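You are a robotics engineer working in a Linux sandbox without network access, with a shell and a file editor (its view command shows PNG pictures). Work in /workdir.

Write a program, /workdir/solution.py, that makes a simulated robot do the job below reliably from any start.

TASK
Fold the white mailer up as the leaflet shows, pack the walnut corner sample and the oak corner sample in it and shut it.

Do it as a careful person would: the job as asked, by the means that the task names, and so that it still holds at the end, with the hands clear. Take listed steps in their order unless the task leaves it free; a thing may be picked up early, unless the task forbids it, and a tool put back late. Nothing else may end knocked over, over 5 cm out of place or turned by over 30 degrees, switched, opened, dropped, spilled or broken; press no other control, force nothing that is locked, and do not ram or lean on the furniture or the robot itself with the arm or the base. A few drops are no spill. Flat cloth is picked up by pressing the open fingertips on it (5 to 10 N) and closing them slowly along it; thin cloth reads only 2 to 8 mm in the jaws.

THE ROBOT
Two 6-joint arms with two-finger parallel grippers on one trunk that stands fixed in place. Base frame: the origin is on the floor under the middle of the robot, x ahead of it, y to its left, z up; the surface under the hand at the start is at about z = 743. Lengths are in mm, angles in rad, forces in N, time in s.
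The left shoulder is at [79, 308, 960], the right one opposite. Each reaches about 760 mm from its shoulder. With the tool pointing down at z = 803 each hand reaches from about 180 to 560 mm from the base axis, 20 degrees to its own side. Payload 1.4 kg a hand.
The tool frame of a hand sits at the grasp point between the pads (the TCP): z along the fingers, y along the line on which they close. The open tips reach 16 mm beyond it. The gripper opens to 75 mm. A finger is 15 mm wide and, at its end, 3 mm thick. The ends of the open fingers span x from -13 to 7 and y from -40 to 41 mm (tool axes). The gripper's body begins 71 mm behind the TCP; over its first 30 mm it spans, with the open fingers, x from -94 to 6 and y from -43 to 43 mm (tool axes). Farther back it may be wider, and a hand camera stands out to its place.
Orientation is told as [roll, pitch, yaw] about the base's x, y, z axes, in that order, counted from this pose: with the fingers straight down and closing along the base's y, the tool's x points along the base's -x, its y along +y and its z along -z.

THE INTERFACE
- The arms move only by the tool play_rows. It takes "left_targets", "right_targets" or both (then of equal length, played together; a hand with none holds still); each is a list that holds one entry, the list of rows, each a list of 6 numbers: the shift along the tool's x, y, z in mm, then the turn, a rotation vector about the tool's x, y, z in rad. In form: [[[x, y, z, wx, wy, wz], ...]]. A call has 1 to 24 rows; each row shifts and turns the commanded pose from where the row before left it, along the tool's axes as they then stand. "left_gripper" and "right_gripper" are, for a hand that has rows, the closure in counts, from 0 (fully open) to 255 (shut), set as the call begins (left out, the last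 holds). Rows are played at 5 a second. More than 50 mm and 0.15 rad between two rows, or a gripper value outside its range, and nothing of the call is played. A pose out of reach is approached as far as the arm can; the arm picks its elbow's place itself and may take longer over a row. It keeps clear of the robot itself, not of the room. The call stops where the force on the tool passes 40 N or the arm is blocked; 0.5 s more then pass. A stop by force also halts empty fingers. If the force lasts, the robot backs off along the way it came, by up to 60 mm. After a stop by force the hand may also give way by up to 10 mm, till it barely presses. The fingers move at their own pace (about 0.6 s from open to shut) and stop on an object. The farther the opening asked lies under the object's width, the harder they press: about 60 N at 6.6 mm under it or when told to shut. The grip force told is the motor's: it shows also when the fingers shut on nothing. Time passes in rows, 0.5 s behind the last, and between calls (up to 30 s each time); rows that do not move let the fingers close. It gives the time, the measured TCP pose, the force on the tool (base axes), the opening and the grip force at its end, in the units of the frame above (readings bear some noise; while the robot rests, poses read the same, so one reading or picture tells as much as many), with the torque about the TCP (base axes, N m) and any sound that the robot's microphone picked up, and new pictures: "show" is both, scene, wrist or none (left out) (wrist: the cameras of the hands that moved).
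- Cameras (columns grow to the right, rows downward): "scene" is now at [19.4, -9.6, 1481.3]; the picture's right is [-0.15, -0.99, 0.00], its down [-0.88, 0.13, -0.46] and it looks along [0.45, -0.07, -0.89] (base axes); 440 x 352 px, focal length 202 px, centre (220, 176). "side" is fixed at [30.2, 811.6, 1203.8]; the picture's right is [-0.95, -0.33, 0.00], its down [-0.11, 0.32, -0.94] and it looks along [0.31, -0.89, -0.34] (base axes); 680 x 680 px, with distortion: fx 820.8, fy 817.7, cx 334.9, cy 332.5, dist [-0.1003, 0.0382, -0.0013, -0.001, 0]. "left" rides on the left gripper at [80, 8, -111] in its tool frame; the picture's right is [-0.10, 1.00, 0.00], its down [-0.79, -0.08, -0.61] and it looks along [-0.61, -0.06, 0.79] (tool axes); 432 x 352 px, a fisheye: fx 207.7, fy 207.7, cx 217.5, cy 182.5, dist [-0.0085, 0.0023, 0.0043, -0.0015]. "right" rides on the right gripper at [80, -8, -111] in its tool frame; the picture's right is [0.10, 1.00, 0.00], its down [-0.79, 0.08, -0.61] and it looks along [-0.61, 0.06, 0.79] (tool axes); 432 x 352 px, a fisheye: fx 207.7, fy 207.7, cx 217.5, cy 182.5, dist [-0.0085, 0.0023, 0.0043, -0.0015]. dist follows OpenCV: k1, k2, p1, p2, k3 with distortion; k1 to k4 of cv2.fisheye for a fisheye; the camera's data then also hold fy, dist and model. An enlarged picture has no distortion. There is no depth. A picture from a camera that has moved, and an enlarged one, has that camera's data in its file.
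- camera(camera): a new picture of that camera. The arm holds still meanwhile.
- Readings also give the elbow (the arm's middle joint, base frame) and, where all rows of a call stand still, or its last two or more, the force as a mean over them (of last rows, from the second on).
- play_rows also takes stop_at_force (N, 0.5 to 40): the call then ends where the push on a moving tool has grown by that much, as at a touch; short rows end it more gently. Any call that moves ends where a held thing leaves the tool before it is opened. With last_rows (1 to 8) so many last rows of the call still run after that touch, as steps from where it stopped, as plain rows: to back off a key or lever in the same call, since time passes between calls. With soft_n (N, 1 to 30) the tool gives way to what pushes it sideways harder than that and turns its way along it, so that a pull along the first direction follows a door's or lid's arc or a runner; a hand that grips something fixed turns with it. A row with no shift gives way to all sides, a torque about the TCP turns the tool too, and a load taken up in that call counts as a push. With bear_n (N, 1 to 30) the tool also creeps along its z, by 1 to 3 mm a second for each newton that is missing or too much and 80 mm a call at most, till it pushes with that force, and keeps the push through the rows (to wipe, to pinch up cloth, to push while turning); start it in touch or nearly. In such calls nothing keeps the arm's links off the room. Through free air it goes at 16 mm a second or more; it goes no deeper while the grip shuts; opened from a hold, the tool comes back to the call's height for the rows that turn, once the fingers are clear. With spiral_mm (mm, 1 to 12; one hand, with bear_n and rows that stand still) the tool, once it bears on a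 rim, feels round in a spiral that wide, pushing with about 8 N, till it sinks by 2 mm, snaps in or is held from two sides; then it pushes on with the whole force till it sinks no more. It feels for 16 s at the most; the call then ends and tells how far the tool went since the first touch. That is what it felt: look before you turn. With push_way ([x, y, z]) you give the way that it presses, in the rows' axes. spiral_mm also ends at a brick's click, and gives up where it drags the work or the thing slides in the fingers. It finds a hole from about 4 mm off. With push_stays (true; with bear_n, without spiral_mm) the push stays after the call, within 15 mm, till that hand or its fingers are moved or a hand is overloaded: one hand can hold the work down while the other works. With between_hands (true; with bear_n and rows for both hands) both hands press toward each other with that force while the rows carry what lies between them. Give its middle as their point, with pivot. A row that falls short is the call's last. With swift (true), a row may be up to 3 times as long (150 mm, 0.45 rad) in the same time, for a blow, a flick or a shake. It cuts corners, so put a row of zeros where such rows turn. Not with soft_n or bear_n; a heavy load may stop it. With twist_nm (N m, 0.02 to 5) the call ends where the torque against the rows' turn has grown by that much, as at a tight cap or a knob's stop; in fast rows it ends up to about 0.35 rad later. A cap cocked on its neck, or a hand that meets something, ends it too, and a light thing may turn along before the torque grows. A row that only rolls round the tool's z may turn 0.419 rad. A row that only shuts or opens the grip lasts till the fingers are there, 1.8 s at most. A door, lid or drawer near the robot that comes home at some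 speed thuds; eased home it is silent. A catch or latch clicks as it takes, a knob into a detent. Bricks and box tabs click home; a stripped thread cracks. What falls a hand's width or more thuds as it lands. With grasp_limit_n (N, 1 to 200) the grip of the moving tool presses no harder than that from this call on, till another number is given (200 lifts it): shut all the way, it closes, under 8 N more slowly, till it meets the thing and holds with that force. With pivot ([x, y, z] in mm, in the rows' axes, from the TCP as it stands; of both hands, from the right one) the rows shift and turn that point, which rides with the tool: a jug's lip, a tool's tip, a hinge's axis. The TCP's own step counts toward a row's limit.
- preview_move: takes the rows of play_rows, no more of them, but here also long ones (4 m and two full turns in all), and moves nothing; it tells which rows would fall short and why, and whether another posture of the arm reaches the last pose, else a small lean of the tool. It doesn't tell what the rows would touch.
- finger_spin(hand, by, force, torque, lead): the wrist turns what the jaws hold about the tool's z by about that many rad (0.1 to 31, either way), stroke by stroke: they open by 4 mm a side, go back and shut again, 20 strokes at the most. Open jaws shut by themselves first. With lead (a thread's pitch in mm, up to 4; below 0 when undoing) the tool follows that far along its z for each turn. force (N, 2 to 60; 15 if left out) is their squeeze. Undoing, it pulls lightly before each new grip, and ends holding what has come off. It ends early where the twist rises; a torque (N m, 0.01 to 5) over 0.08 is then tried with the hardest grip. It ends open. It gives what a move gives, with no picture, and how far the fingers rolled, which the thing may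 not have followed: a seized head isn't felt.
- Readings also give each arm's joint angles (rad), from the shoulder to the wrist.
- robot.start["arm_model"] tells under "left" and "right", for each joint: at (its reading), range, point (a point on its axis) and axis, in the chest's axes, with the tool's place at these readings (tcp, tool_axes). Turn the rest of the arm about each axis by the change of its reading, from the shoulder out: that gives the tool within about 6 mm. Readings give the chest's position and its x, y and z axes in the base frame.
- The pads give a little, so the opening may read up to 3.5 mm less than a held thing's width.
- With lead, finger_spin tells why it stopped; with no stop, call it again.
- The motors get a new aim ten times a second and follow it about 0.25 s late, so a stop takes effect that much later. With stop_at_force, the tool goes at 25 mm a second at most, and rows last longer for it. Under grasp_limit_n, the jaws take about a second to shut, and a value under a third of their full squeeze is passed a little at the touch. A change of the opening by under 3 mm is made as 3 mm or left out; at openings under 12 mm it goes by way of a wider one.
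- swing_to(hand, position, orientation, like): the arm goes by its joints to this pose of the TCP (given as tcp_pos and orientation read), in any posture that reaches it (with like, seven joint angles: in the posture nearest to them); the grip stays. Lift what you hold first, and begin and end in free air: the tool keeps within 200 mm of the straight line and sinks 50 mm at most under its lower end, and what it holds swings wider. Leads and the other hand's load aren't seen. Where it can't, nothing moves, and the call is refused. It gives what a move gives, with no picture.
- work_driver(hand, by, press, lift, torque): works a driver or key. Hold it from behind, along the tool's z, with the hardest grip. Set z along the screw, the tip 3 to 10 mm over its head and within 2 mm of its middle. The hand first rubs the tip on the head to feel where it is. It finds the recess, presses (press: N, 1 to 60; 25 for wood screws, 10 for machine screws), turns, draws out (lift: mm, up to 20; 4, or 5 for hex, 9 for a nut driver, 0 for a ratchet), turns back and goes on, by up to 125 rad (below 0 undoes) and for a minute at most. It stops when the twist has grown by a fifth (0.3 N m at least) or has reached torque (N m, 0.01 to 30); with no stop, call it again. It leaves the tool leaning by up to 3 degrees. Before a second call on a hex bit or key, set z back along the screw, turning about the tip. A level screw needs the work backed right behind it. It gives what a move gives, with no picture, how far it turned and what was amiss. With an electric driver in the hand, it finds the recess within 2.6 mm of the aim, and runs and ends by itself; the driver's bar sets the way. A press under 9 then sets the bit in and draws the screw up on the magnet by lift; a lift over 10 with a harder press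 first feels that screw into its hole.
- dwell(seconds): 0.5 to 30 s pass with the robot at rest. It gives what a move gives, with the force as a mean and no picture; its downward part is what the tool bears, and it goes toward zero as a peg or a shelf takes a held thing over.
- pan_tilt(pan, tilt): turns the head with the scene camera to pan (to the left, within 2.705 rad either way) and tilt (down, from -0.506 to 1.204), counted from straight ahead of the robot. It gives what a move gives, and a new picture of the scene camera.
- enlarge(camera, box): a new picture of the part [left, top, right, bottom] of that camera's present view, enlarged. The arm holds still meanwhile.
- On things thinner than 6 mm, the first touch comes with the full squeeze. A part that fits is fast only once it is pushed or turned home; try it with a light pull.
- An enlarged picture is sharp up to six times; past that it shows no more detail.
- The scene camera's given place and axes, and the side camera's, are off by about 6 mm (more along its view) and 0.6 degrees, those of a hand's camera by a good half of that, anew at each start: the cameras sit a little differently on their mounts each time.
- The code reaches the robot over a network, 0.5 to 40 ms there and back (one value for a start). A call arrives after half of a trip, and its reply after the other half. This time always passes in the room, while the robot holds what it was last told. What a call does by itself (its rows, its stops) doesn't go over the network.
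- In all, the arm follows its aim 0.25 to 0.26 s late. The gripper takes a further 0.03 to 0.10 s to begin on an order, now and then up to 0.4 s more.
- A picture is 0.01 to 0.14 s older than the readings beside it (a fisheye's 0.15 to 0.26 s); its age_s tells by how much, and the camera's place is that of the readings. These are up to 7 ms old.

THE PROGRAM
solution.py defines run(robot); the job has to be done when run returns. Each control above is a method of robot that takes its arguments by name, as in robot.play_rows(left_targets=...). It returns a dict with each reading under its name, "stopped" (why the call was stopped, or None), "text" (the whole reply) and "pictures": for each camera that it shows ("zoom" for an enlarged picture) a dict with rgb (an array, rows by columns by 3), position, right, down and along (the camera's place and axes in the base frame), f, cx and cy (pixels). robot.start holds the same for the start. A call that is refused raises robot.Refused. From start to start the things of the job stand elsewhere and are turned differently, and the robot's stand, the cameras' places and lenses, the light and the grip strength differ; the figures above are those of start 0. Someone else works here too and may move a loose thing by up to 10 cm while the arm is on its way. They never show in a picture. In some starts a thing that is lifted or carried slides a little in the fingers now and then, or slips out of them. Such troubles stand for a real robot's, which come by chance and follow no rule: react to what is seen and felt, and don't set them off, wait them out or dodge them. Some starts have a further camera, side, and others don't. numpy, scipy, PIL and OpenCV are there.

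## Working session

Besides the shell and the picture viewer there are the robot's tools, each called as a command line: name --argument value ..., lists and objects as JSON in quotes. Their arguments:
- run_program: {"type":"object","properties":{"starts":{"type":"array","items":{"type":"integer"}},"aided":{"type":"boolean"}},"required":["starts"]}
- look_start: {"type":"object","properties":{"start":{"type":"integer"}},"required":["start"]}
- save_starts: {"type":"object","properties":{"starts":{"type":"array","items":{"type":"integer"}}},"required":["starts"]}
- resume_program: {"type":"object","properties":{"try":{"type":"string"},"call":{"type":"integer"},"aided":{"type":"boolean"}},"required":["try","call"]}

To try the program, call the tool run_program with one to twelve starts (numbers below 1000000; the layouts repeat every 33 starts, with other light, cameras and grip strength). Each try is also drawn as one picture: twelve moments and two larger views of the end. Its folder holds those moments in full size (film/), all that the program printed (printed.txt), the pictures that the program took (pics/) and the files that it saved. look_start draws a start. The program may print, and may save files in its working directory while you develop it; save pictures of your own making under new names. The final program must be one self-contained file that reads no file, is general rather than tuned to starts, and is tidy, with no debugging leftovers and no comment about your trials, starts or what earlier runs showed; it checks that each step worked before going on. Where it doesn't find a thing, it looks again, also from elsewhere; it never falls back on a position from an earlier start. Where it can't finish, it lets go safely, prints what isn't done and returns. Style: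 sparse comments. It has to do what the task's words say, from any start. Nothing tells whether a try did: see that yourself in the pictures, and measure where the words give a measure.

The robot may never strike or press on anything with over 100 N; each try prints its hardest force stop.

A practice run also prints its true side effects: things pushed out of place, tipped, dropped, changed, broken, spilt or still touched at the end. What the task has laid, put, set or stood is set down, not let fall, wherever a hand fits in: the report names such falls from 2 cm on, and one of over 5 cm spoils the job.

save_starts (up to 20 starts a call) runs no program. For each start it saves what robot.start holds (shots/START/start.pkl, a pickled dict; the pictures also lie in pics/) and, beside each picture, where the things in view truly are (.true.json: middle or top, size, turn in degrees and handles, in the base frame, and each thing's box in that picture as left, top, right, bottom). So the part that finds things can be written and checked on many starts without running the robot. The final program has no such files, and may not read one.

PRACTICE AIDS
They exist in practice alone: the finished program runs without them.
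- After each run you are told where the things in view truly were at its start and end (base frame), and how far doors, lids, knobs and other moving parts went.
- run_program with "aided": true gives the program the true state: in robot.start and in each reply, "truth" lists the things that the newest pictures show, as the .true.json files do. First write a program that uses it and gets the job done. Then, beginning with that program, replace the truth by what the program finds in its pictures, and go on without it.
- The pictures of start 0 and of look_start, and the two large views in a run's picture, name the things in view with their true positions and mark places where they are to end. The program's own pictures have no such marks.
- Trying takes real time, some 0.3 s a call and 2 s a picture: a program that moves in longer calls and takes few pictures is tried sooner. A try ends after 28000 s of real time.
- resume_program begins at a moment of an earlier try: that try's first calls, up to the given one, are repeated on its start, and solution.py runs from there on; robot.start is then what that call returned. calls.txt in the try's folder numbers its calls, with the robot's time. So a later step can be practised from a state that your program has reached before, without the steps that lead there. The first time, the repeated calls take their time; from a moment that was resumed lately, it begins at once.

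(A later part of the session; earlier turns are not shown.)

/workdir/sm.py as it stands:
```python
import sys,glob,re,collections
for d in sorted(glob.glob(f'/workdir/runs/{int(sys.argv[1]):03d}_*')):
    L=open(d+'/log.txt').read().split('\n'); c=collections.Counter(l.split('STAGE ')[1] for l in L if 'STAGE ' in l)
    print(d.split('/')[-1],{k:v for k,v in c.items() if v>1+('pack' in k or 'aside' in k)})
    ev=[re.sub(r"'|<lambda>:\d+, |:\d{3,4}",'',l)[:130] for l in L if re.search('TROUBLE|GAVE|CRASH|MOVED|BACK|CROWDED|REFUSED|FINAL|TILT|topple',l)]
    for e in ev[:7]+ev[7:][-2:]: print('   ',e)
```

run_program --starts '[27,4,5,6,7,8,10,15]' --aided true

```text
start 27: the program ran to its end; ended at 1261 s after 767 calls; force stops 0; side effects: none; picture: runs/138_start27/film.png
truly, at the start (base frame, mm): white mailer middle [356.0, -41.0, 752.0], turned -90.0 degrees; walnut corner sample middle [670.0, 195.0, 761.0], turned -69.0 degrees; white mailer inside top [360.0, -41.0, 754.0], turned -90.0 degrees; oak corner sample middle [292.0, -321.0, 761.0], turned 17.0 degrees; white mailer right wall top middle [357.0, -216.0, 752.0], turned to -0.0 degrees (shut 90.0, open 0.0); white mailer right outer wall middle [356.0, -181.0, 752.0], turned to 0.0 degrees (shut 90.0, open 0.0); white mailer right inner wall middle [357.0, -250.0, 752.0], turned to -0.0 degrees (shut 90.0, open 0.0); white mailer right front ear middle [260.0, -176.0, 752.0], turned to -0.0 degrees (shut 90.0, open 0.0); packing work board middle [408.0, -158.0, 746.0], turned -101.0 degrees; white mailer right back ear middle [453.0, -175.0, 752.0], turned to 0.0 degrees (shut 90.0, open 0.0); white mailer front wall middle [258.0, -41.0, 752.0], turned to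 0.0 degrees (shut 90.0, open 0.0); white mailer back wall middle [454.0, -40.0, 752.0], turned to -0.0 degrees (shut 90.0, open 0.0); white mailer right lid wing middle [552.0, -160.0, 752.0], turned to 0.0 degrees (shut 90.0, open 0.0); white mailer lid middle [550.0, -40.0, 752.0], turned to 0.0 degrees (shut 90.0, open 0.0); mailer leaflet middle [515.0, -490.0, 883.0], turned -101.0 degrees; white mailer left outer wall middle [355.0, 99.0, 752.0], turned to 0.0 degrees (shut 90.0, open 0.0)
truly, at the end (base frame, mm): white mailer middle [379.0, -79.0, 752.0], turned -102.0 degrees; walnut corner sample middle [383.0, -52.0, 764.0], turned -100.0 degrees; white mailer inside top [383.0, -80.0, 754.0], turned -102.0 degrees; oak corner sample middle [379.0, -103.0, 764.0], turned 79.0 degrees; mailer leaflet middle [516.0, -491.0, 883.0], turned -101.0 degrees; white mailer right wall top middle [358.0, -182.0, 815.0], turned to 92.7 degrees (shut 90.0, open 0.0); white mailer right outer wall middle [357.0, -186.0, 784.0], turned to 89.6 degrees (shut 90.0, open 0.0); white mailer right front ear middle [321.0, -175.0, 783.0], turned to 89.6 degrees (shut 90.0, open 0.0); white mailer right inner wall middle [358.0, -179.0, 784.0], turned to 86.6 degrees (shut 90.0, open 0.0); white mailer right lid wing middle [359.0, -174.0, 789.0], turned to 90.7 degrees (shut 90.0, open 0.0); white mailer right back ear middle [393.0, -189.0, 782.0], turned to 89.6 degrees (shut 90.0, open 0.0); shirt mount middle [485.0, 628.0, 750.0], turned -103.0 degrees; packing work board middle [408.0, -158.0, 746.0], turned -101.0 degrees; white mailer lid middle [380.0, -79.0, 813.0], turned to 91.5 degrees (shut 90.0, open 0.0); white mailer left front ear middle [364.0, 31.0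, 783.0], turned to 89.6 degrees (shut 90.0, open 0.0); white mailer left wall top middle [400.0, 24.0, 815.0], turned to 92.5 degrees (shut 90.0, open 0.0)
truly, parts that move: white mailer right wall top turns from 90 (shut) to 0 (open) degrees: -0 at the start, -0.2 to 98.4 on the way, 92.7 at the end; white mailer right outer wall turns from 90 (shut) to 0 (open) degrees: 0 at the start, -0.1 to 90.5 on the way, 89.6 at the end; white mailer right inner wall turns from 90 (shut) to 0 (open) degrees: -0 at the start, -0 to 113.5 on the way, 86.6 at the end; white mailer right front ear turns from 90 (shut) to 0 (open) degrees: -0 at the start, -5.9 to 158.7 on the way, 89.6 at the end; white mailer right back ear turns from 90 (shut) to 0 (open) degrees: 0 at the start, -5.9 to 162.1 on the way, 89.6 at the end; white mailer front wall turns from 90 (shut) to 0 (open) degrees: 0 at the start, 0 to 137.7 on the way, 89.2 at the end; white mailer back wall turns from 90 (shut) to 0 (open) degrees: -0 at the start, -0 to 91.2 on the way, 90.6 at the end; white mailer right lid wing turns from 90 (shut) to 0 (open) degrees: 0 at the start, 0 to 172 on the way, 90.7 at the end

start 4: the program ran to its end; ended at 1221 s after 740 calls; force stops 0; side effects: none; picture: runs/138_start4/film.png
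truly, at the start (base frame, mm): white mailer middle [352.0, -75.0, 760.0], turned -107.0 degrees; walnut corner sample middle [695.0, 169.0, 768.0], turned -17.0 degrees; white mailer inside top [356.0, -76.0, 761.0], turned -107.0 degrees; oak corner sample middle [309.0, -437.0, 768.0], turned 110.0 degrees; white mailer right inner wall middle [290.0, -275.0, 760.0], turned to -0.0 degrees (shut 90.0, open 0.0); white mailer right wall top middle [300.0, -242.0, 760.0], turned to -0.0 degrees (shut 90.0, open 0.0); white mailer right outer wall middle [311.0, -209.0, 760.0], turned to 0.0 degrees (shut 90.0, open 0.0); white mailer right back ear middle [405.0, -233.0, 760.0], turned to 0.0 degrees (shut 90.0, open 0.0); white mailer right front ear middle [220.0, -175.0, 760.0], turned to -0.0 degrees (shut 90.0, open 0.0); packing work board middle [432.0, -205.0, 754.0], turned -107.0 degrees; white mailer right lid wing middle [504.0, -249.0, 760.0], turned to 0.0 degrees (shut 90.0, open 0.0); white mailer back wall middle [446.0, -104.0, 760.0], turned to 0.0 degrees (shut 90.0, open 0.0); white mailer front wall middle [259.0, -46.0, 760.0], turned to 0.0 degrees (shut 90.0, open 0.0); white mailer lid middle [538.0, -133.0, 760.0], turned to -0.0 degrees (shut 90.0, open 0.0); shirt mount middle [521.0, 585.0, 757.0], turned -104.0 degrees; mailer leaflet middle [503.0, -546.0, 891.0], turned -107.0 degrees
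truly, at the end (base frame, mm): white mailer middle [376.0, -29.0, 760.0], turned -93.0 degrees; walnut corner sample middle [382.0, -8.0, 771.0], turned 176.0 degrees; white mailer inside top [380.0, -29.0, 761.0], turned -93.0 degrees; oak corner sample middle [375.0, -51.0, 771.0], turned -4.0 degrees; mailer leaflet middle [503.0, -547.0, 891.0], turned -107.0 degrees; white mailer left wall top middle [381.0, 76.0, 823.0], turned to 92.5 degrees (shut 90.0, open 0.0); white mailer left front ear middle [345.0, 78.0, 790.0], turned to 89.6 degrees (shut 90.0, open 0.0); white mailer left outer wall middle [382.0, 80.0, 791.0], turned to 89.6 degrees (shut 90.0, open 0.0); white mailer left inner wall middle [381.0, 73.0, 791.0], turned to 86.8 degrees (shut 90.0, open 0.0); white mailer left lid wing middle [381.0, 68.0, 797.0], turned to 91.5 degrees (shut 90.0, open 0.0); white mailer left back ear middle [418.0, 74.0, 790.0], turned to 89.6 degrees (shut 90.0, open 0.0); shirt mount middle [521.0, 585.0, 757.0], turned -104.0 degrees; white mailer right wall top middle [370.0, -134.0, 823.0], turned to 92.7 degrees (shut 90.0, open 0.0); packing work board middle [433.0, -205.0, 754.0], turned -107.0 degrees; white mailer right front ear middle [333.0, -132.0, 790.0], turned to 89.6 degrees (shut 90.0, open 0.0); white mailer right outer wall middle [369.0, -137.0, 791.0], turned to 89.6 degrees (shut 90.0, open 0.0)
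truly, parts that move: white mailer right inner wall turns from 90 (shut) to 0 (open) degrees: -0 at the start, -0 to 114.3 on the way, 86.6 at the end; white mailer right wall top turns from 90 (shut) to 0 (open) degrees: -0 at the start, -0 to 99.5 on the way, 92.7 at the end; white mailer right outer wall turns from 90 (shut) to 0 (open) degrees: 0 at the start, -0.1 to 90.4 on the way, 89.6 at the end; white mailer right back ear turns from 90 (shut) to 0 (open) degrees: 0 at the start, -10.9 to 164.2 on the way, 89.6 at the end; white mailer right front ear turns from 90 (shut) to 0 (open) degrees: -0 at the start, -7 to 156.6 on the way, 89.6 at the end; white mailer right lid wing turns from 90 (shut) to 0 (open) degrees: 0 at the start, -1.4 to 172 on the way, 89.1 at the end; white mailer back wall turns from 90 (shut) to 0 (open) degrees: 0 at the start, 0 to 91.2 on the way, 90.6 at the end; white mailer front wall turns from 90 (shut) to 0 (open) degrees: 0 at the start, 0 to 138.2 on the way, 89.2 at the end

start 5: the program ran to its end; ended at 1150 s after 696 calls; force stops 0; side effects: none; picture: runs/138_start5/film.png
truly, at the start (base frame, mm): white mailer middle [391.0, 1.0, 749.0], turned -77.0 degrees; walnut corner sample middle [500.0, 333.0, 757.0], turned 121.0 degrees; white mailer inside top [395.0, 2.0, 750.0], turned -77.0 degrees; oak corner sample middle [569.0, -392.0, 757.0], turned -119.0 degrees; white mailer left front ear middle [267.0, 110.0, 749.0], turned to -0.0 degrees (shut 90.0, open 0.0); white mailer left outer wall middle [360.0, 137.0, 749.0], turned to 0.0 degrees (shut 90.0, open 0.0); white mailer left wall top middle [352.0, 171.0, 749.0], turned to -0.0 degrees (shut 90.0, open 0.0);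 white mailer left inner wall middle [344.0, 205.0, 749.0], turned to -0.0 degrees (shut 90.0, open 0.0); white mailer left back ear middle [455.0, 154.0, 749.0], turned to 0.0 degrees (shut 90.0, open 0.0); white mailer front wall middle [296.0, -21.0, 749.0], turned to 0.0 degrees (shut 90.0, open 0.0); white mailer back wall middle [487.0, 23.0, 749.0], turned to 0.0 degrees (shut 90.0, open 0.0); white mailer left lid wing middle [555.0, 162.0, 749.0], turned to 0.0 degrees (shut 90.0, open 0.0); white mailer right front ear middle [327.0, -152.0, 749.0], turned to -0.0 degrees (shut 90.0, open 0.0); white mailer lid middle [581.0, 45.0, 749.0], turned to -0.0 degrees (shut 90.0, open 0.0); white mailer right outer wall middle [423.0, -136.0, 749.0], turned to 0.0 degrees (shut 90.0, open 0.0); packing work board middle [526.0, -71.0, 743.0], turned -77.0 degrees
truly, at the end (base frame, mm): white mailer middle [411.0, 22.0, 749.0], turned -87.0 degrees; walnut corner sample middle [416.0, 1.0, 760.0], turned 93.0 degrees; white mailer inside top [415.0, 22.0, 750.0], turned -87.0 degrees; oak corner sample middle [412.0, 41.0, 760.0], turned -87.0 degrees; shirt mount middle [252.0, 638.0, 746.0], turned -80.0 degrees; white mailer left wall top middle [406.0, 127.0, 812.0], turned to 92.3 degrees (shut 90.0, open 0.0); white mailer left front ear middle [369.0, 126.0, 780.0], turned to 89.6 degrees (shut 90.0, open 0.0); white mailer left outer wall middle [406.0, 131.0, 781.0], turned to 89.6 degrees (shut 90.0, open 0.0); white mailer left inner wall middle [407.0, 124.0, 781.0], turned to 87.0 degrees (shut 90.0, open 0.0); white mailer left lid wing middle [407.0, 119.0, 786.0], turned to 89.7 degrees (shut 90.0, open 0.0); white mailer left back ear middle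 [443.0, 129.0, 779.0], turned to 89.6 degrees (shut 90.0, open 0.0); white mailer right wall top middle [416.0, -83.0, 812.0], turned to 92.3 degrees (shut 90.0, open 0.0); white mailer right front ear middle [379.0, -84.0, 780.0], turned to 89.6 degrees (shut 90.0, open 0.0); white mailer right outer wall middle [416.0, -86.0, 781.0], turned to 89.6 degrees (shut 90.0, open 0.0)
truly, parts that move: white mailer left front ear turns from 90 (shut) to 0 (open) degrees: -0 at the start, -6.9 to 114.1 on the way, 89.6 at the end; white mailer left outer wall turns from 90 (shut) to 0 (open) degrees: 0 at the start, -0.1 to 90.5 on the way, 89.6 at the end; white mailer left wall top turns from 90 (shut) to 0 (open) degrees: -0 at the start, -0.4 to 98 on the way, 92.3 at the end; white mailer left inner wall turns from 90 (shut) to 0 (open) degrees: -0 at the start, -0 to 112.1 on the way, 87 at the end; white mailer left back ear turns from 90 (shut) to 0 (open) degrees: 0 at the start, -9 to 133 on the way, 89.6 at the end; white mailer front wall turns from 90 (shut) to 0 (open) degrees: 0 at the start, 0 to 138.1 on the way, 89.2 at the end; white mailer back wall turns from 90 (shut) to 0 (open) degrees: 0 at the start, 0 to 91.2 on the way, 90.6 at the end; white mailer left lid wing turns from 90 (shut) to 0 (open) degrees: 0 at the start, -12.9 to 172 on the way, 89.7 at the end

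start 6: the program ran to its end; ended at 1014 s after 619 calls; force stops 1, the hardest at 40 N; side effects: sample mailer on the floor; picture: runs/138_start6/film.png
truly, at the start (base frame, mm): white mailer middle [435.0, 68.0, 758.0], turned -78.0 degrees; walnut corner sample middle [651.0, 472.0, 767.0], turned -16.0 degrees; white mailer inside top [439.0, 69.0, 760.0], turned -78.0 degrees; oak corner sample middle [603.0, -327.0, 767.0], turned -133.0 degrees; shirt mount middle [301.0, 739.0, 756.0], turned -78.0 degrees; white mailer left inner wall middle [392.0, 272.0, 758.0], turned to -0.0 degrees (shut 90.0, open 0.0); white mailer left wall top middle [399.0, 239.0, 758.0], turned to -0.0 degrees (shut 90.0, open 0.0); white mailer left front ear middle [313.0, 180.0, 758.0], turned to -0.0 degrees (shut 90.0, open 0.0); white mailer left outer wall middle [406.0, 205.0, 758.0], turned to 0.0 degrees (shut 90.0, open 0.0); white mailer right inner wall middle [478.0, -137.0, 758.0], turned to -0.0 degrees (shut 90.0, open 0.0); white mailer right front ear middle [368.0, -84.0, 758.0], turned to -0.0 degrees (shut 90.0, open 0.0); white mailer right wall top middle [471.0, -103.0, 758.0], turned to -0.0 degrees (shut 90.0, open 0.0); white mailer left back ear middle [502.0, 220.0, 758.0], turned to 0.0 degrees (shut 90.0, open 0.0); white mailer right outer wall middle [464.0, -69.0, 758.0], turned to 0.0 degrees (shut 90.0, open 0.0)
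truly, at the end (base frame, mm): white mailer middle [237.0, -248.0, 50.0], turned -65.0 degrees; walnut corner sample middle [651.0, 472.0, 767.0], turned -16.0 degrees; white mailer inside top [241.0, -246.0, 48.0], turned -65.0 degrees; oak corner sample middle [603.0, -327.0, 767.0], turned -133.0 degrees; shirt mount middle [301.0, 739.0, 756.0], turned -78.0 degrees
truly, parts that move: white mailer left inner wall turns from 90 (shut) to 0 (open) degrees: -0 at the start, -0.1 to 114.4 on the way, 87 at the end; white mailer left wall top turns from 90 (shut) to 0 (open) degrees: -0 at the start, -0.2 to 98.2 on the way, 92.3 at the end; white mailer left front ear turns from 90 (shut) to 0 (open) degrees: -0 at the start, -6.6 to 114.3 on the way, 89.6 at the end; white mailer left outer wall turns from 90 (shut) to 0 (open) degrees: 0 at the start, -0.1 to 90.5 on the way, 89.6 at the end; white mailer right inner wall turns from 90 (shut) to 0 (open) degrees: -0 at the start, -0 to 113.3 on the way, 87.7 at the end; white mailer right front ear turns from 90 (shut) to 0 (open) degrees: -0 at the start, -6.6 to 160.4 on the way, 89.6 at the end; white mailer right wall top turns from 90 (shut) to 0 (open) degrees: -0 at the start, -0 to 98.7 on the way, 91.7 at the end; white mailer left back ear turns from 90 (shut) to 0 (open) degrees: 0 at the start, -10.8 to 134.5 on the way, 89.6 at the end

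start 7: the program ran to its end; ended at 1486 s after 910 calls; force stops 1, the hardest at 40 N; side effects: none; picture: runs/138_start7/film.png
truly, at the start (base frame, mm): white mailer middle [386.0, -154.0, 747.0], turned -78.0 degrees; walnut corner sample middle [641.0, 115.0, 756.0], turned 86.0 degrees; white mailer inside top [390.0, -153.0, 749.0], turned -78.0 degrees; oak corner sample middle [400.0, -482.0, 756.0], turned 31.0 degrees; white mailer right front ear middle [320.0, -306.0, 747.0], turned to -0.0 degrees (shut 90.0, open 0.0); white mailer right inner wall middle [431.0, -358.0, 747.0], turned to -0.0 degrees (shut 90.0, open 0.0); white mailer right wall top middle [424.0, -324.0, 747.0], turned to -0.0 degrees (shut 90.0, open 0.0); white mailer right outer wall middle [416.0, -290.0, 747.0], turned to 0.0 degrees (shut 90.0, open 0.0); packing work board middle [462.0, -270.0, 741.0], turned -95.0 degrees; white mailer front wall middle [290.0, -175.0, 747.0], turned to 0.0 degrees (shut 90.0, open 0.0); shirt mount middle [457.0, 517.0, 745.0], turned -98.0 degrees; white mailer right back ear middle [509.0, -264.0, 747.0], turned to 0.0 degrees (shut 90.0, open 0.0); white mailer back wall middle [482.0, -132.0, 747.0], turned to -0.0 degrees (shut 90.0, open 0.0); mailer leaflet middle [605.0, -588.0, 878.0], turned -95.0 degrees; white mailer right lid wing middle [603.0, -229.0, 747.0], turned to 0.0 degrees (shut 90.0, open 0.0); white mailer left front ear middle [262.0, -43.0, 747.0], turned to -0.0 degrees (shut 90.0, open 0.0)
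truly, at the end (base frame, mm): white mailer middle [379.0, 23.0, 747.0], turned -83.0 degrees; walnut corner sample middle [379.0, 45.0, 759.0], turned -172.0 degrees; white mailer inside top [383.0, 24.0, 749.0], turned -83.0 degrees; oak corner sample middle [386.0, 1.0, 759.0], turned 6.0 degrees; white mailer left wall top middle [367.0, 128.0, 810.0], turned to 92.5 degrees (shut 90.0, open 0.0); white mailer left front ear middle [331.0, 123.0, 778.0], turned to 89.6 degrees (shut 90.0, open 0.0); white mailer left outer wall middle [367.0, 131.0, 779.0], turned to 89.6 degrees (shut 90.0, open 0.0); shirt mount middle [457.0, 517.0, 745.0], turned -98.0 degrees; white mailer left lid wing middle [368.0, 120.0, 784.0], turned to 89.1 degrees (shut 90.0, open 0.0); white mailer left inner wall middle [368.0, 124.0, 779.0], turned to 86.9 degrees (shut 90.0, open 0.0); white mailer left back ear middle [403.0, 132.0, 777.0], turned to 89.6 degrees (shut 90.0, open 0.0); mailer leaflet middle [605.0, -588.0, 878.0], turned -95.0 degrees; white mailer lid middle [380.0, 23.0, 808.0], turned to 91.5 degrees (shut 90.0, open 0.0); white mailer front wall middle [313.0, 15.0, 778.0], turned to 89.2 degrees (shut 90.0, open 0.0); white mailer tuck flap middle [316.0, 16.0, 777.0], turned to 88.1 degrees (shut 90.0, open 0.0); packing work board middle [462.0, -270.0, 741.0], turned -95.0 degrees
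truly, parts that move: white mailer right front ear turns from 90 (shut) to 0 (open) degrees: -0 at the start, -6.7 to 159.8 on the way, 89.6 at the end; white mailer right inner wall turns from 90 (shut) to 0 (open) degrees: -0 at the start, -0 to 109.6 on the way, 86.7 at the end; white mailer right wall top turns from 90 (shut) to 0 (open) degrees: -0 at the start, -0.2 to 98.9 on the way, 92.6 at the end; white mailer right outer wall turns from 90 (shut) to 0 (open) degrees: 0 at the start, -0.1 to 90.4 on the way, 89.6 at the end; white mailer front wall turns from 90 (shut) to 0 (open) degrees: 0 at the start, 0 to 138.1 on the way, 89.2 at the end; white mailer right back ear turns from 90 (shut) to 0 (open) degrees: 0 at the start, -7.1 to 163.8 on the way, 89.6 at the end; white mailer back wall turns from 90 (shut) to 0 (open) degrees: -0 at the start, -0 to 91.2 on the way, 90.6 at the end; white mailer right lid wing turns from 90 (shut) to 0 (open) degrees: 0 at the start, 0 to 172 on the way, 90.3 at the end

start 8: the program ran to its end; ended at 1238 s after 761 calls; force stops 0; side effects: none; picture: runs/138_start8/film.png
truly, at the start (base frame, mm): white mailer middle [394.0, -156.0, 742.0], turned -101.0 degrees; walnut corner sample middle [677.0, 39.0, 750.0], turned 31.0 degrees; white mailer inside top [397.0, -157.0, 743.0], turned -101.0 degrees; oak corner sample middle [368.0, -464.0, 750.0], turned 120.0 degrees; white mailer right front ear middle [272.0, -269.0, 742.0], turned to -0.0 degrees (shut 90.0, open 0.0); white mailer right outer wall middle [366.0, -293.0, 742.0], turned to 0.0 degrees (shut 90.0, open 0.0); white mailer right wall top middle [360.0, -327.0, 742.0], turned to -0.0 degrees (shut 90.0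, open 0.0); white mailer right inner wall middle [353.0, -361.0, 742.0], turned to -0.0 degrees (shut 90.0, open 0.0); white mailer front wall middle [298.0, -137.0, 742.0], turned to 0.0 degrees (shut 90.0, open 0.0); white mailer right back ear middle [462.0, -307.0, 742.0], turned to 0.0 degrees (shut 90.0, open 0.0); shirt mount middle [520.0, 488.0, 739.0], turned -99.0 degrees; packing work board middle [487.0, -276.0, 736.0], turned -101.0 degrees; white mailer back wall middle [490.0, -175.0, 742.0], turned to 0.0 degrees (shut 90.0, open 0.0); white mailer left front ear middle [325.0, -5.0, 742.0], turned to -0.0 degrees (shut 90.0, open 0.0); white mailer right lid wing middle [562.0, -312.0, 742.0], turned to 0.0 degrees (shut 90.0, open 0.0); white mailer left outer wall middle [421.0, -18.0, 742.0], turned to 0.0 degrees (shut 90.0, open 0.0)
truly, at the end (base frame, mm): white mailer middle [410.0, 5.0, 742.0], turned -88.0 degrees; walnut corner sample middle [413.0, -17.0, 753.0], turned 2.0 degrees; white mailer inside top [414.0, 5.0, 743.0], turned -88.0 degrees; oak corner sample middle [417.0, 28.0, 753.0], turned -178.0 degrees; white mailer left wall top middle [407.0, 110.0, 805.0], turned to 92.2 degrees (shut 90.0, open 0.0); white mailer left front ear middle [370.0, 109.0, 773.0], turned to 89.6 degrees (shut 90.0, open 0.0); shirt mount middle [520.0, 488.0, 739.0], turned -99.0 degrees; white mailer left outer wall middle [407.0, 113.0, 774.0], turned to 89.6 degrees (shut 90.0, open 0.0); white mailer left inner wall middle [407.0, 106.0, 774.0], turned to 87.1 degrees (shut 90.0, open 0.0); white mailer left lid wing middle [407.0, 102.0, 779.0], turned to 89.1 degrees (shut 90.0, open 0.0); mailer leaflet middle [593.0, -608.0, 873.0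], turned -101.0 degrees; white mailer left back ear middle [443.0, 111.0, 772.0], turned to 89.6 degrees (shut 90.0, open 0.0); packing work board middle [487.0, -276.0, 736.0], turned -101.0 degrees
truly, parts that move: white mailer right front ear turns from 90 (shut) to 0 (open) degrees: -0 at the start, -7.2 to 157.2 on the way, 89.6 at the end; white mailer right outer wall turns from 90 (shut) to 0 (open) degrees: 0 at the start, 0 to 90.5 on the way, 89.6 at the end; white mailer right wall top turns from 90 (shut) to 0 (open) degrees: -0 at the start, -0.5 to 98.8 on the way, 92.3 at the end; white mailer right inner wall turns from 90 (shut) to 0 (open) degrees: -0 at the start, -0 to 112.5 on the way, 87 at the end; white mailer front wall turns from 90 (shut) to 0 (open) degrees: 0 at the start, 0 to 138.3 on the way, 89.2 at the end; white mailer right back ear turns from 90 (shut) to 0 (open) degrees: 0 at the start, -8.2 to 163.2 on the way, 89.6 at the end; white mailer back wall turns from 90 (shut) to 0 (open) degrees: 0 at the start, 0 to 91.2 on the way, 90.6 at the end; white mailer left front ear turns from 90 (shut) to 0 (open) degrees: -0 at the start, -7.2 to 113.9 on the way, 89.6 at the end

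start 10: the program ran to its end; ended at 1162 s after 701 calls; force stops 0; side effects: none; picture: runs/138_start10/film.png
truly, at the start (base frame, mm): white mailer middle [348.0, -16.0, 741.0], turned -84.0 degrees; walnut corner sample middle [459.0, 368.0, 749.0], turned 32.0 degrees; white mailer inside top [352.0, -16.0, 742.0], turned -84.0 degrees; oak corner sample middle [498.0, -380.0, 749.0], turned -148.0 degrees; white mailer left wall top middle [332.0, 158.0, 741.0], turned to -0.0 degrees (shut 90.0, open 0.0); white mailer left inner wall middle [328.0, 192.0, 741.0], turned to -0.0 degrees (shut 90.0, open 0.0); white mailer left outer wall middle [335.0, 123.0, 741.0], turned to 0.0 degrees (shut 90.0, open 0.0); white mailer left back ear middle [432.0, 127.0, 741.0], turned to 0.0 degrees (shut 90.0, open 0.0); white mailer left front ear middle [239.0, 109.0, 741.0], turned to -0.0 degrees (shut 90.0, open 0.0); white mailer right front ear middle [265.0, -160.0, 741.0], turned to -0.0 degrees (shut 90.0, open 0.0); white mailer right outer wall middle [362.0, -156.0, 741.0], turned to 0.0 degrees (shut 90.0, open 0.0); white mailer right wall top middle [365.0, -190.0, 741.0], turned to -0.0 degrees (shut 90.0, open 0.0); white mailer front wall middle [251.0, -26.0, 741.0], turned to 0.0 degrees (shut 90.0, open 0.0); white mailer left lid wing middle [532.0, 123.0, 741.0], turned to 0.0 degrees (shut 90.0, open 0.0); white mailer right inner wall middle [368.0, -224.0, 741.0], turned to -0.0 degrees (shut 90.0, open 0.0); white mailer back wall middle [446.0, -7.0, 741.0], turned to 0.0 degrees (shut 90.0, open 0.0)
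truly, at the end (base frame, mm): white mailer middle [420.0, 4.0, 741.0], turned -91.0 degrees; walnut corner sample middle [423.0, -19.0, 752.0], turned -1.0 degrees; white mailer inside top [424.0, 4.0, 742.0], turned -91.0 degrees; oak corner sample middle [427.0, 24.0, 752.0], turned 180.0 degrees; shirt mount middle [227.0, 678.0, 738.0], turned -80.0 degrees; white mailer left wall top middle [422.0, 109.0, 804.0], turned to 92.6 degrees (shut 90.0, open 0.0); white mailer left front ear middle [385.0, 110.0, 771.0], turned to 89.6 degrees (shut 90.0, open 0.0); white mailer left outer wall middle [422.0, 113.0, 773.0], turned to 89.6 degrees (shut 90.0, open 0.0); white mailer left inner wall middle [422.0, 106.0, 772.0], turned to 86.7 degrees (shut 90.0, open 0.0); white mailer left lid wing middle [422.0, 102.0, 778.0], turned to 89.1 degrees (shut 90.0, open 0.0); white mailer right wall top middle [419.0, -101.0, 804.0], turned to 92.6 degrees (shut 90.0, open 0.0); white mailer right front ear middle [382.0, -100.0, 771.0], turned to 89.6 degrees (shut 90.0, open 0.0); white mailer left back ear middle [458.0, 109.0, 771.0], turned to 89.6 degrees (shut 90.0, open 0.0); mailer leaflet middle [670.0, -392.0, 872.0], turned -84.0 degrees; white mailer right outer wall middle [418.0, -104.0, 773.0], turned to 89.6 degrees (shut 90.0, open 0.0); white mailer right inner wall middle [419.0, -97.0, 772.0], turned to 86.8 degrees (shut 90.0, open 0.0)
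truly, parts that move: white mailer left wall top turns from 90 (shut) to 0 (open) degrees: -0 at the start, -0 to 98.1 on the way, 92.6 at the end; white mailer left inner wall turns from 90 (shut) to 0 (open) degrees: -0 at the start, -0 to 110.8 on the way, 86.7 at the end; white mailer left outer wall turns from 90 (shut) to 0 (open) degrees: 0 at the start, -0.1 to 90.5 on the way, 89.6 at the end; white mailer left back ear turns from 90 (shut) to 0 (open) degrees: 0 at the start, -8 to 131.8 on the way, 89.6 at the end; white mailer left front ear turns from 90 (shut) to 0 (open) degrees: -0 at the start, -7.1 to 112.9 on the way, 89.6 at the end; white mailer right front ear turns from 90 (shut) to 0 (open) degrees: -0 at the start, -7.1 to 156.3 on the way, 89.6 at the end; white mailer right outer wall turns from 90 (shut) to 0 (open) degrees: 0 at the start, -0.1 to 90.4 on the way, 89.6 at the end; white mailer right wall top turns from 90 (shut) to 0 (open) degrees: -0 at the start, -0 to 99.7 on the way, 92.6 at the end

start 15: the program ran to its end; ended at 1002 s after 593 calls; force stops 1, the hardest at 40 N; side effects: none; picture: runs/138_start15/film.png
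truly, at the start (base frame, mm): white mailer middle [369.0, 23.0, 748.0], turned -88.0 degrees; walnut corner sample middle [553.0, 374.0, 757.0], turned -133.0 degrees; white mailer inside top [373.0, 23.0, 750.0], turned -88.0 degrees; oak corner sample middle [460.0, -357.0, 757.0], turned 8.0 degrees; white mailer left outer wall middle [363.0, 163.0, 748.0], turned to 0.0 degrees (shut 90.0, open 0.0); white mailer left front ear middle [267.0, 154.0, 748.0], turned to -0.0 degrees (shut 90.0, open 0.0); white mailer left wall top middle [362.0, 198.0, 748.0], turned to -0.0 degrees (shut 90.0, open 0.0); white mailer left inner wall middle [360.0, 232.0, 748.0], turned to -0.0 degrees (shut 90.0, open 0.0); white mailer left back ear middle [460.0, 162.0, 748.0], turned to 0.0 degrees (shut 90.0, open 0.0); white mailer front wall middle [271.0, 19.0, 748.0], turned to 0.0 degrees (shut 90.0, open 0.0); white mailer back wall middle [467.0, 27.0, 748.0], turned to 0.0 degrees (shut 90.0, open 0.0); white mailer left lid wing middle [560.0, 152.0, 748.0], turned to 0.0 degrees (shut 90.0, open 0.0); white mailer right inner wall middle [377.0, -186.0, 748.0], turned to -0.0 degrees (shut 90.0, open 0.0); white mailer right front ear middle [278.0, -116.0, 748.0], turned to -0.0 degrees (shut 90.0, open 0.0); white mailer lid middle [563.0, 31.0, 748.0], turned to -0.0 degrees (shut 90.0, open 0.0); white mailer right outer wall middle [375.0, -117.0, 748.0], turned to 0.0 degrees (shut 90.0, open 0.0)
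truly, at the end (base frame, mm): white mailer middle [392.0, -2.0, 748.0], turned -85.0 degrees; walnut corner sample middle [553.0, 374.0, 757.0], turned -133.0 degrees; white mailer inside top [396.0, -1.0, 750.0], turned -85.0 degrees; oak corner sample middle [459.0, -451.0, 757.0], turned 1.0 degrees; shirt mount middle [381.0, 673.0, 746.0], turned -87.0 degrees; white mailer right inner wall middle [411.0, -209.0, 757.0], turned to 12.7 degrees (shut 90.0, open 0.0); white mailer right wall top middle [408.0, -176.0, 749.0], turned to 1.0 degrees (shut 90.0, open 0.0); white mailer right front ear middle [360.0, -116.0, 783.0], turned to 78.1 degrees (shut 90.0, open 0.0); white mailer left wall top middle [378.0, 147.0, 800.0], turned to 36.0 degrees (shut 90.0, open 0.0); white mailer right outer wall middle [405.0, -141.0, 749.0], turned to 0.5 degrees (shut 90.0, open 0.0); white mailer right lid wing middle [492.0, -113.0, 876.0], turned to 0.0 degrees (shut 90.0, open 0.0); white mailer left inner wall middle [381.0, 117.0, 812.0], turned to 77.9 degrees (shut 90.0, open 0.0); white mailer left lid wing middle [471.0, 127.0, 876.0], turned to -2.4 degrees (shut 90.0, open 0.0); white mailer left outer wall middle [380.0, 127.0, 773.0], turned to 50.0 degrees (shut 90.0, open 0.0); white mailer left front ear middle [340.0, 104.0, 783.0], turned to 79.8 degrees (shut 90.0, open 0.0); white mailer right back ear middle [446.0, -112.0, 783.0], turned to 71.3 degrees (shut 90.0, open 0.0)
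truly, parts that move: white mailer left outer wall turns from 90 (shut) to 0 (open) degrees: 0 at the start, 0 to 91.1 on the way, 50 at the end; white mailer left front ear turns from 90 (shut) to 0 (open) degrees: -0 at the start, -5.3 to 113.8 on the way, 79.8 at the end; white mailer left wall top turns from 90 (shut) to 0 (open) degrees: -0 at the start, -0.3 to 68.7 on the way, 36 at the end; white mailer left inner wall turns from 90 (shut) to 0 (open) degrees: -0 at the start, -0 to 137.2 on the way, 77.9 at the end; white mailer left back ear turns from 90 (shut) to 0 (open) degrees: 0 at the start, -6.6 to 128.5 on the way, 79 at the end; white mailer front wall turns from 90 (shut) to 0 (open) degrees: 0 at the start, 0 to 137.4 on the way, 81.1 at the end; white mailer back wall turns from 90 (shut) to 0 (open) degrees: 0 at the start, 0 to 91.7 on the way, 80 at the end; white mailer left lid wing turns from 90 (shut) to 0 (open) degrees: 0 at the start, -13.7 to 36.5 on the way, -2.4 at the end
```

```bash
cd /workdir && python3 sm.py 138
```

```text
138_start10 {}
    [701] FINAL left lid wing=89.1@37 back wall=90.6@31 right lid wing=90.8@37 lid=91.5@60 tuck flap=88.1@30 wal@11 oak@11
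138_start15 {'lock the left side': 3}
    [222] TROUBLE a move was cut short [loosen_front, pry_front, pry, move, _spy_send, send]
    [431] TROUBLE the fingers slid off the side [lock_left, roll_side]
    [509] TROUBLE the fingers slid off the side [lock_left, seat_side, roll_side]
    [586] TROUBLE the fingers slid off the side [lock_left, seat_side, roll_side]
    [593] GAVE UP could not lock the left side
    [593] FINAL back wall=80.0@32 left lid wing=-2.4@128 lid=-0.1@127 tuck flap=0.1@218 right lid wing=0.0@128 wal@9 oak@9
138_start27 {'pack the samples': 3}
    [452] BACK [  8.2 -10.3] -4.26
    [767] FINAL back wall=90.6@32 right lid wing=90.7@37 lid=91.5@61 left lid wing=89.1@37 tuck flap=88.1@30 wal@12 oak@12
138_start4 {'slide the mailer within reach': 2, 'pack the samples': 4}
    [592] TROUBLE a move was cut short [pack, travel, move, _spy_send, send]
    [740] FINAL right lid wing=89.1@37 back wall=90.6@31 lid=91.5@60 left lid wing=91.5@37 tuck flap=88.1@30 wal@11 oak@11
138_start5 {'slide the mailer within reach': 2}
    [696] FINAL back wall=90.6@32 left lid wing=89.7@37 lid=91.5@61 tuck flap=88.1@30 right lid wing=91.5@37 wal@11 oak@11
138_start6 {'slide the mailer within reach': 2, 'fold the right wing': 4}
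    [608] TROUBLE a move was cut short [<lambda>, turn_wing, fold_wing, squeeze_flap, move, _spy_send, send]
    [615] look (304,-257,-7) q45 TILT15 !Rwing=101
    [616] look (342,250,-12) q10 TILT38
    [617] look (307,-254,-10) q40 TILT38
    [618] look (278,164,0) q9 TILT38
    [619] look (293,-267,-23) q56 TILT38
    [619] GAVE UP the mailer does not look as it should
    [619] FINAL back wall=89.4@772 left lid wing=-0.6@546 lid=-1.6@525 tuck flap=-0.0@536 right lid wing=101.2@513 wal@717 oak@717
138_start7 {'slide the mailer within reach': 2, 'fold the left wing': 2, 'pack the samples': 3, 'shut the lid': 3}
    [632] TROUBLE a move was cut short [<lambda>, turn_wing, fold_wing, squeeze_flap, move, _spy_send, send]
    [643] BACK [34.4 -4.1] 3.75
    [804] BACK [15.2  1.3] -4.89
    [807] CROWDED left 172.02 [bring_back, drag, reach]
    [910] FINAL back wall=90.6@32 right lid wing=90.3@37 left lid wing=89.1@37 lid=91.5@61 tuck flap=88.1@30 wal@12 oak@12
138_start8 {'put the samples aside': 4, 'pack the samples': 3}
    [122] TROUBLE a move was cut short [<lambda>, park, shift_sample, travel, move, _spy_send, send]
    [674] TROUBLE a move was cut short [pack, travel, move, _spy_send, send]
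    [761] FINAL back wall=90.6@32 right lid wing=90.7@37 left lid wing=89.1@37 lid=91.5@61 tuck flap=88.1@30 wal@11 oak@11
```

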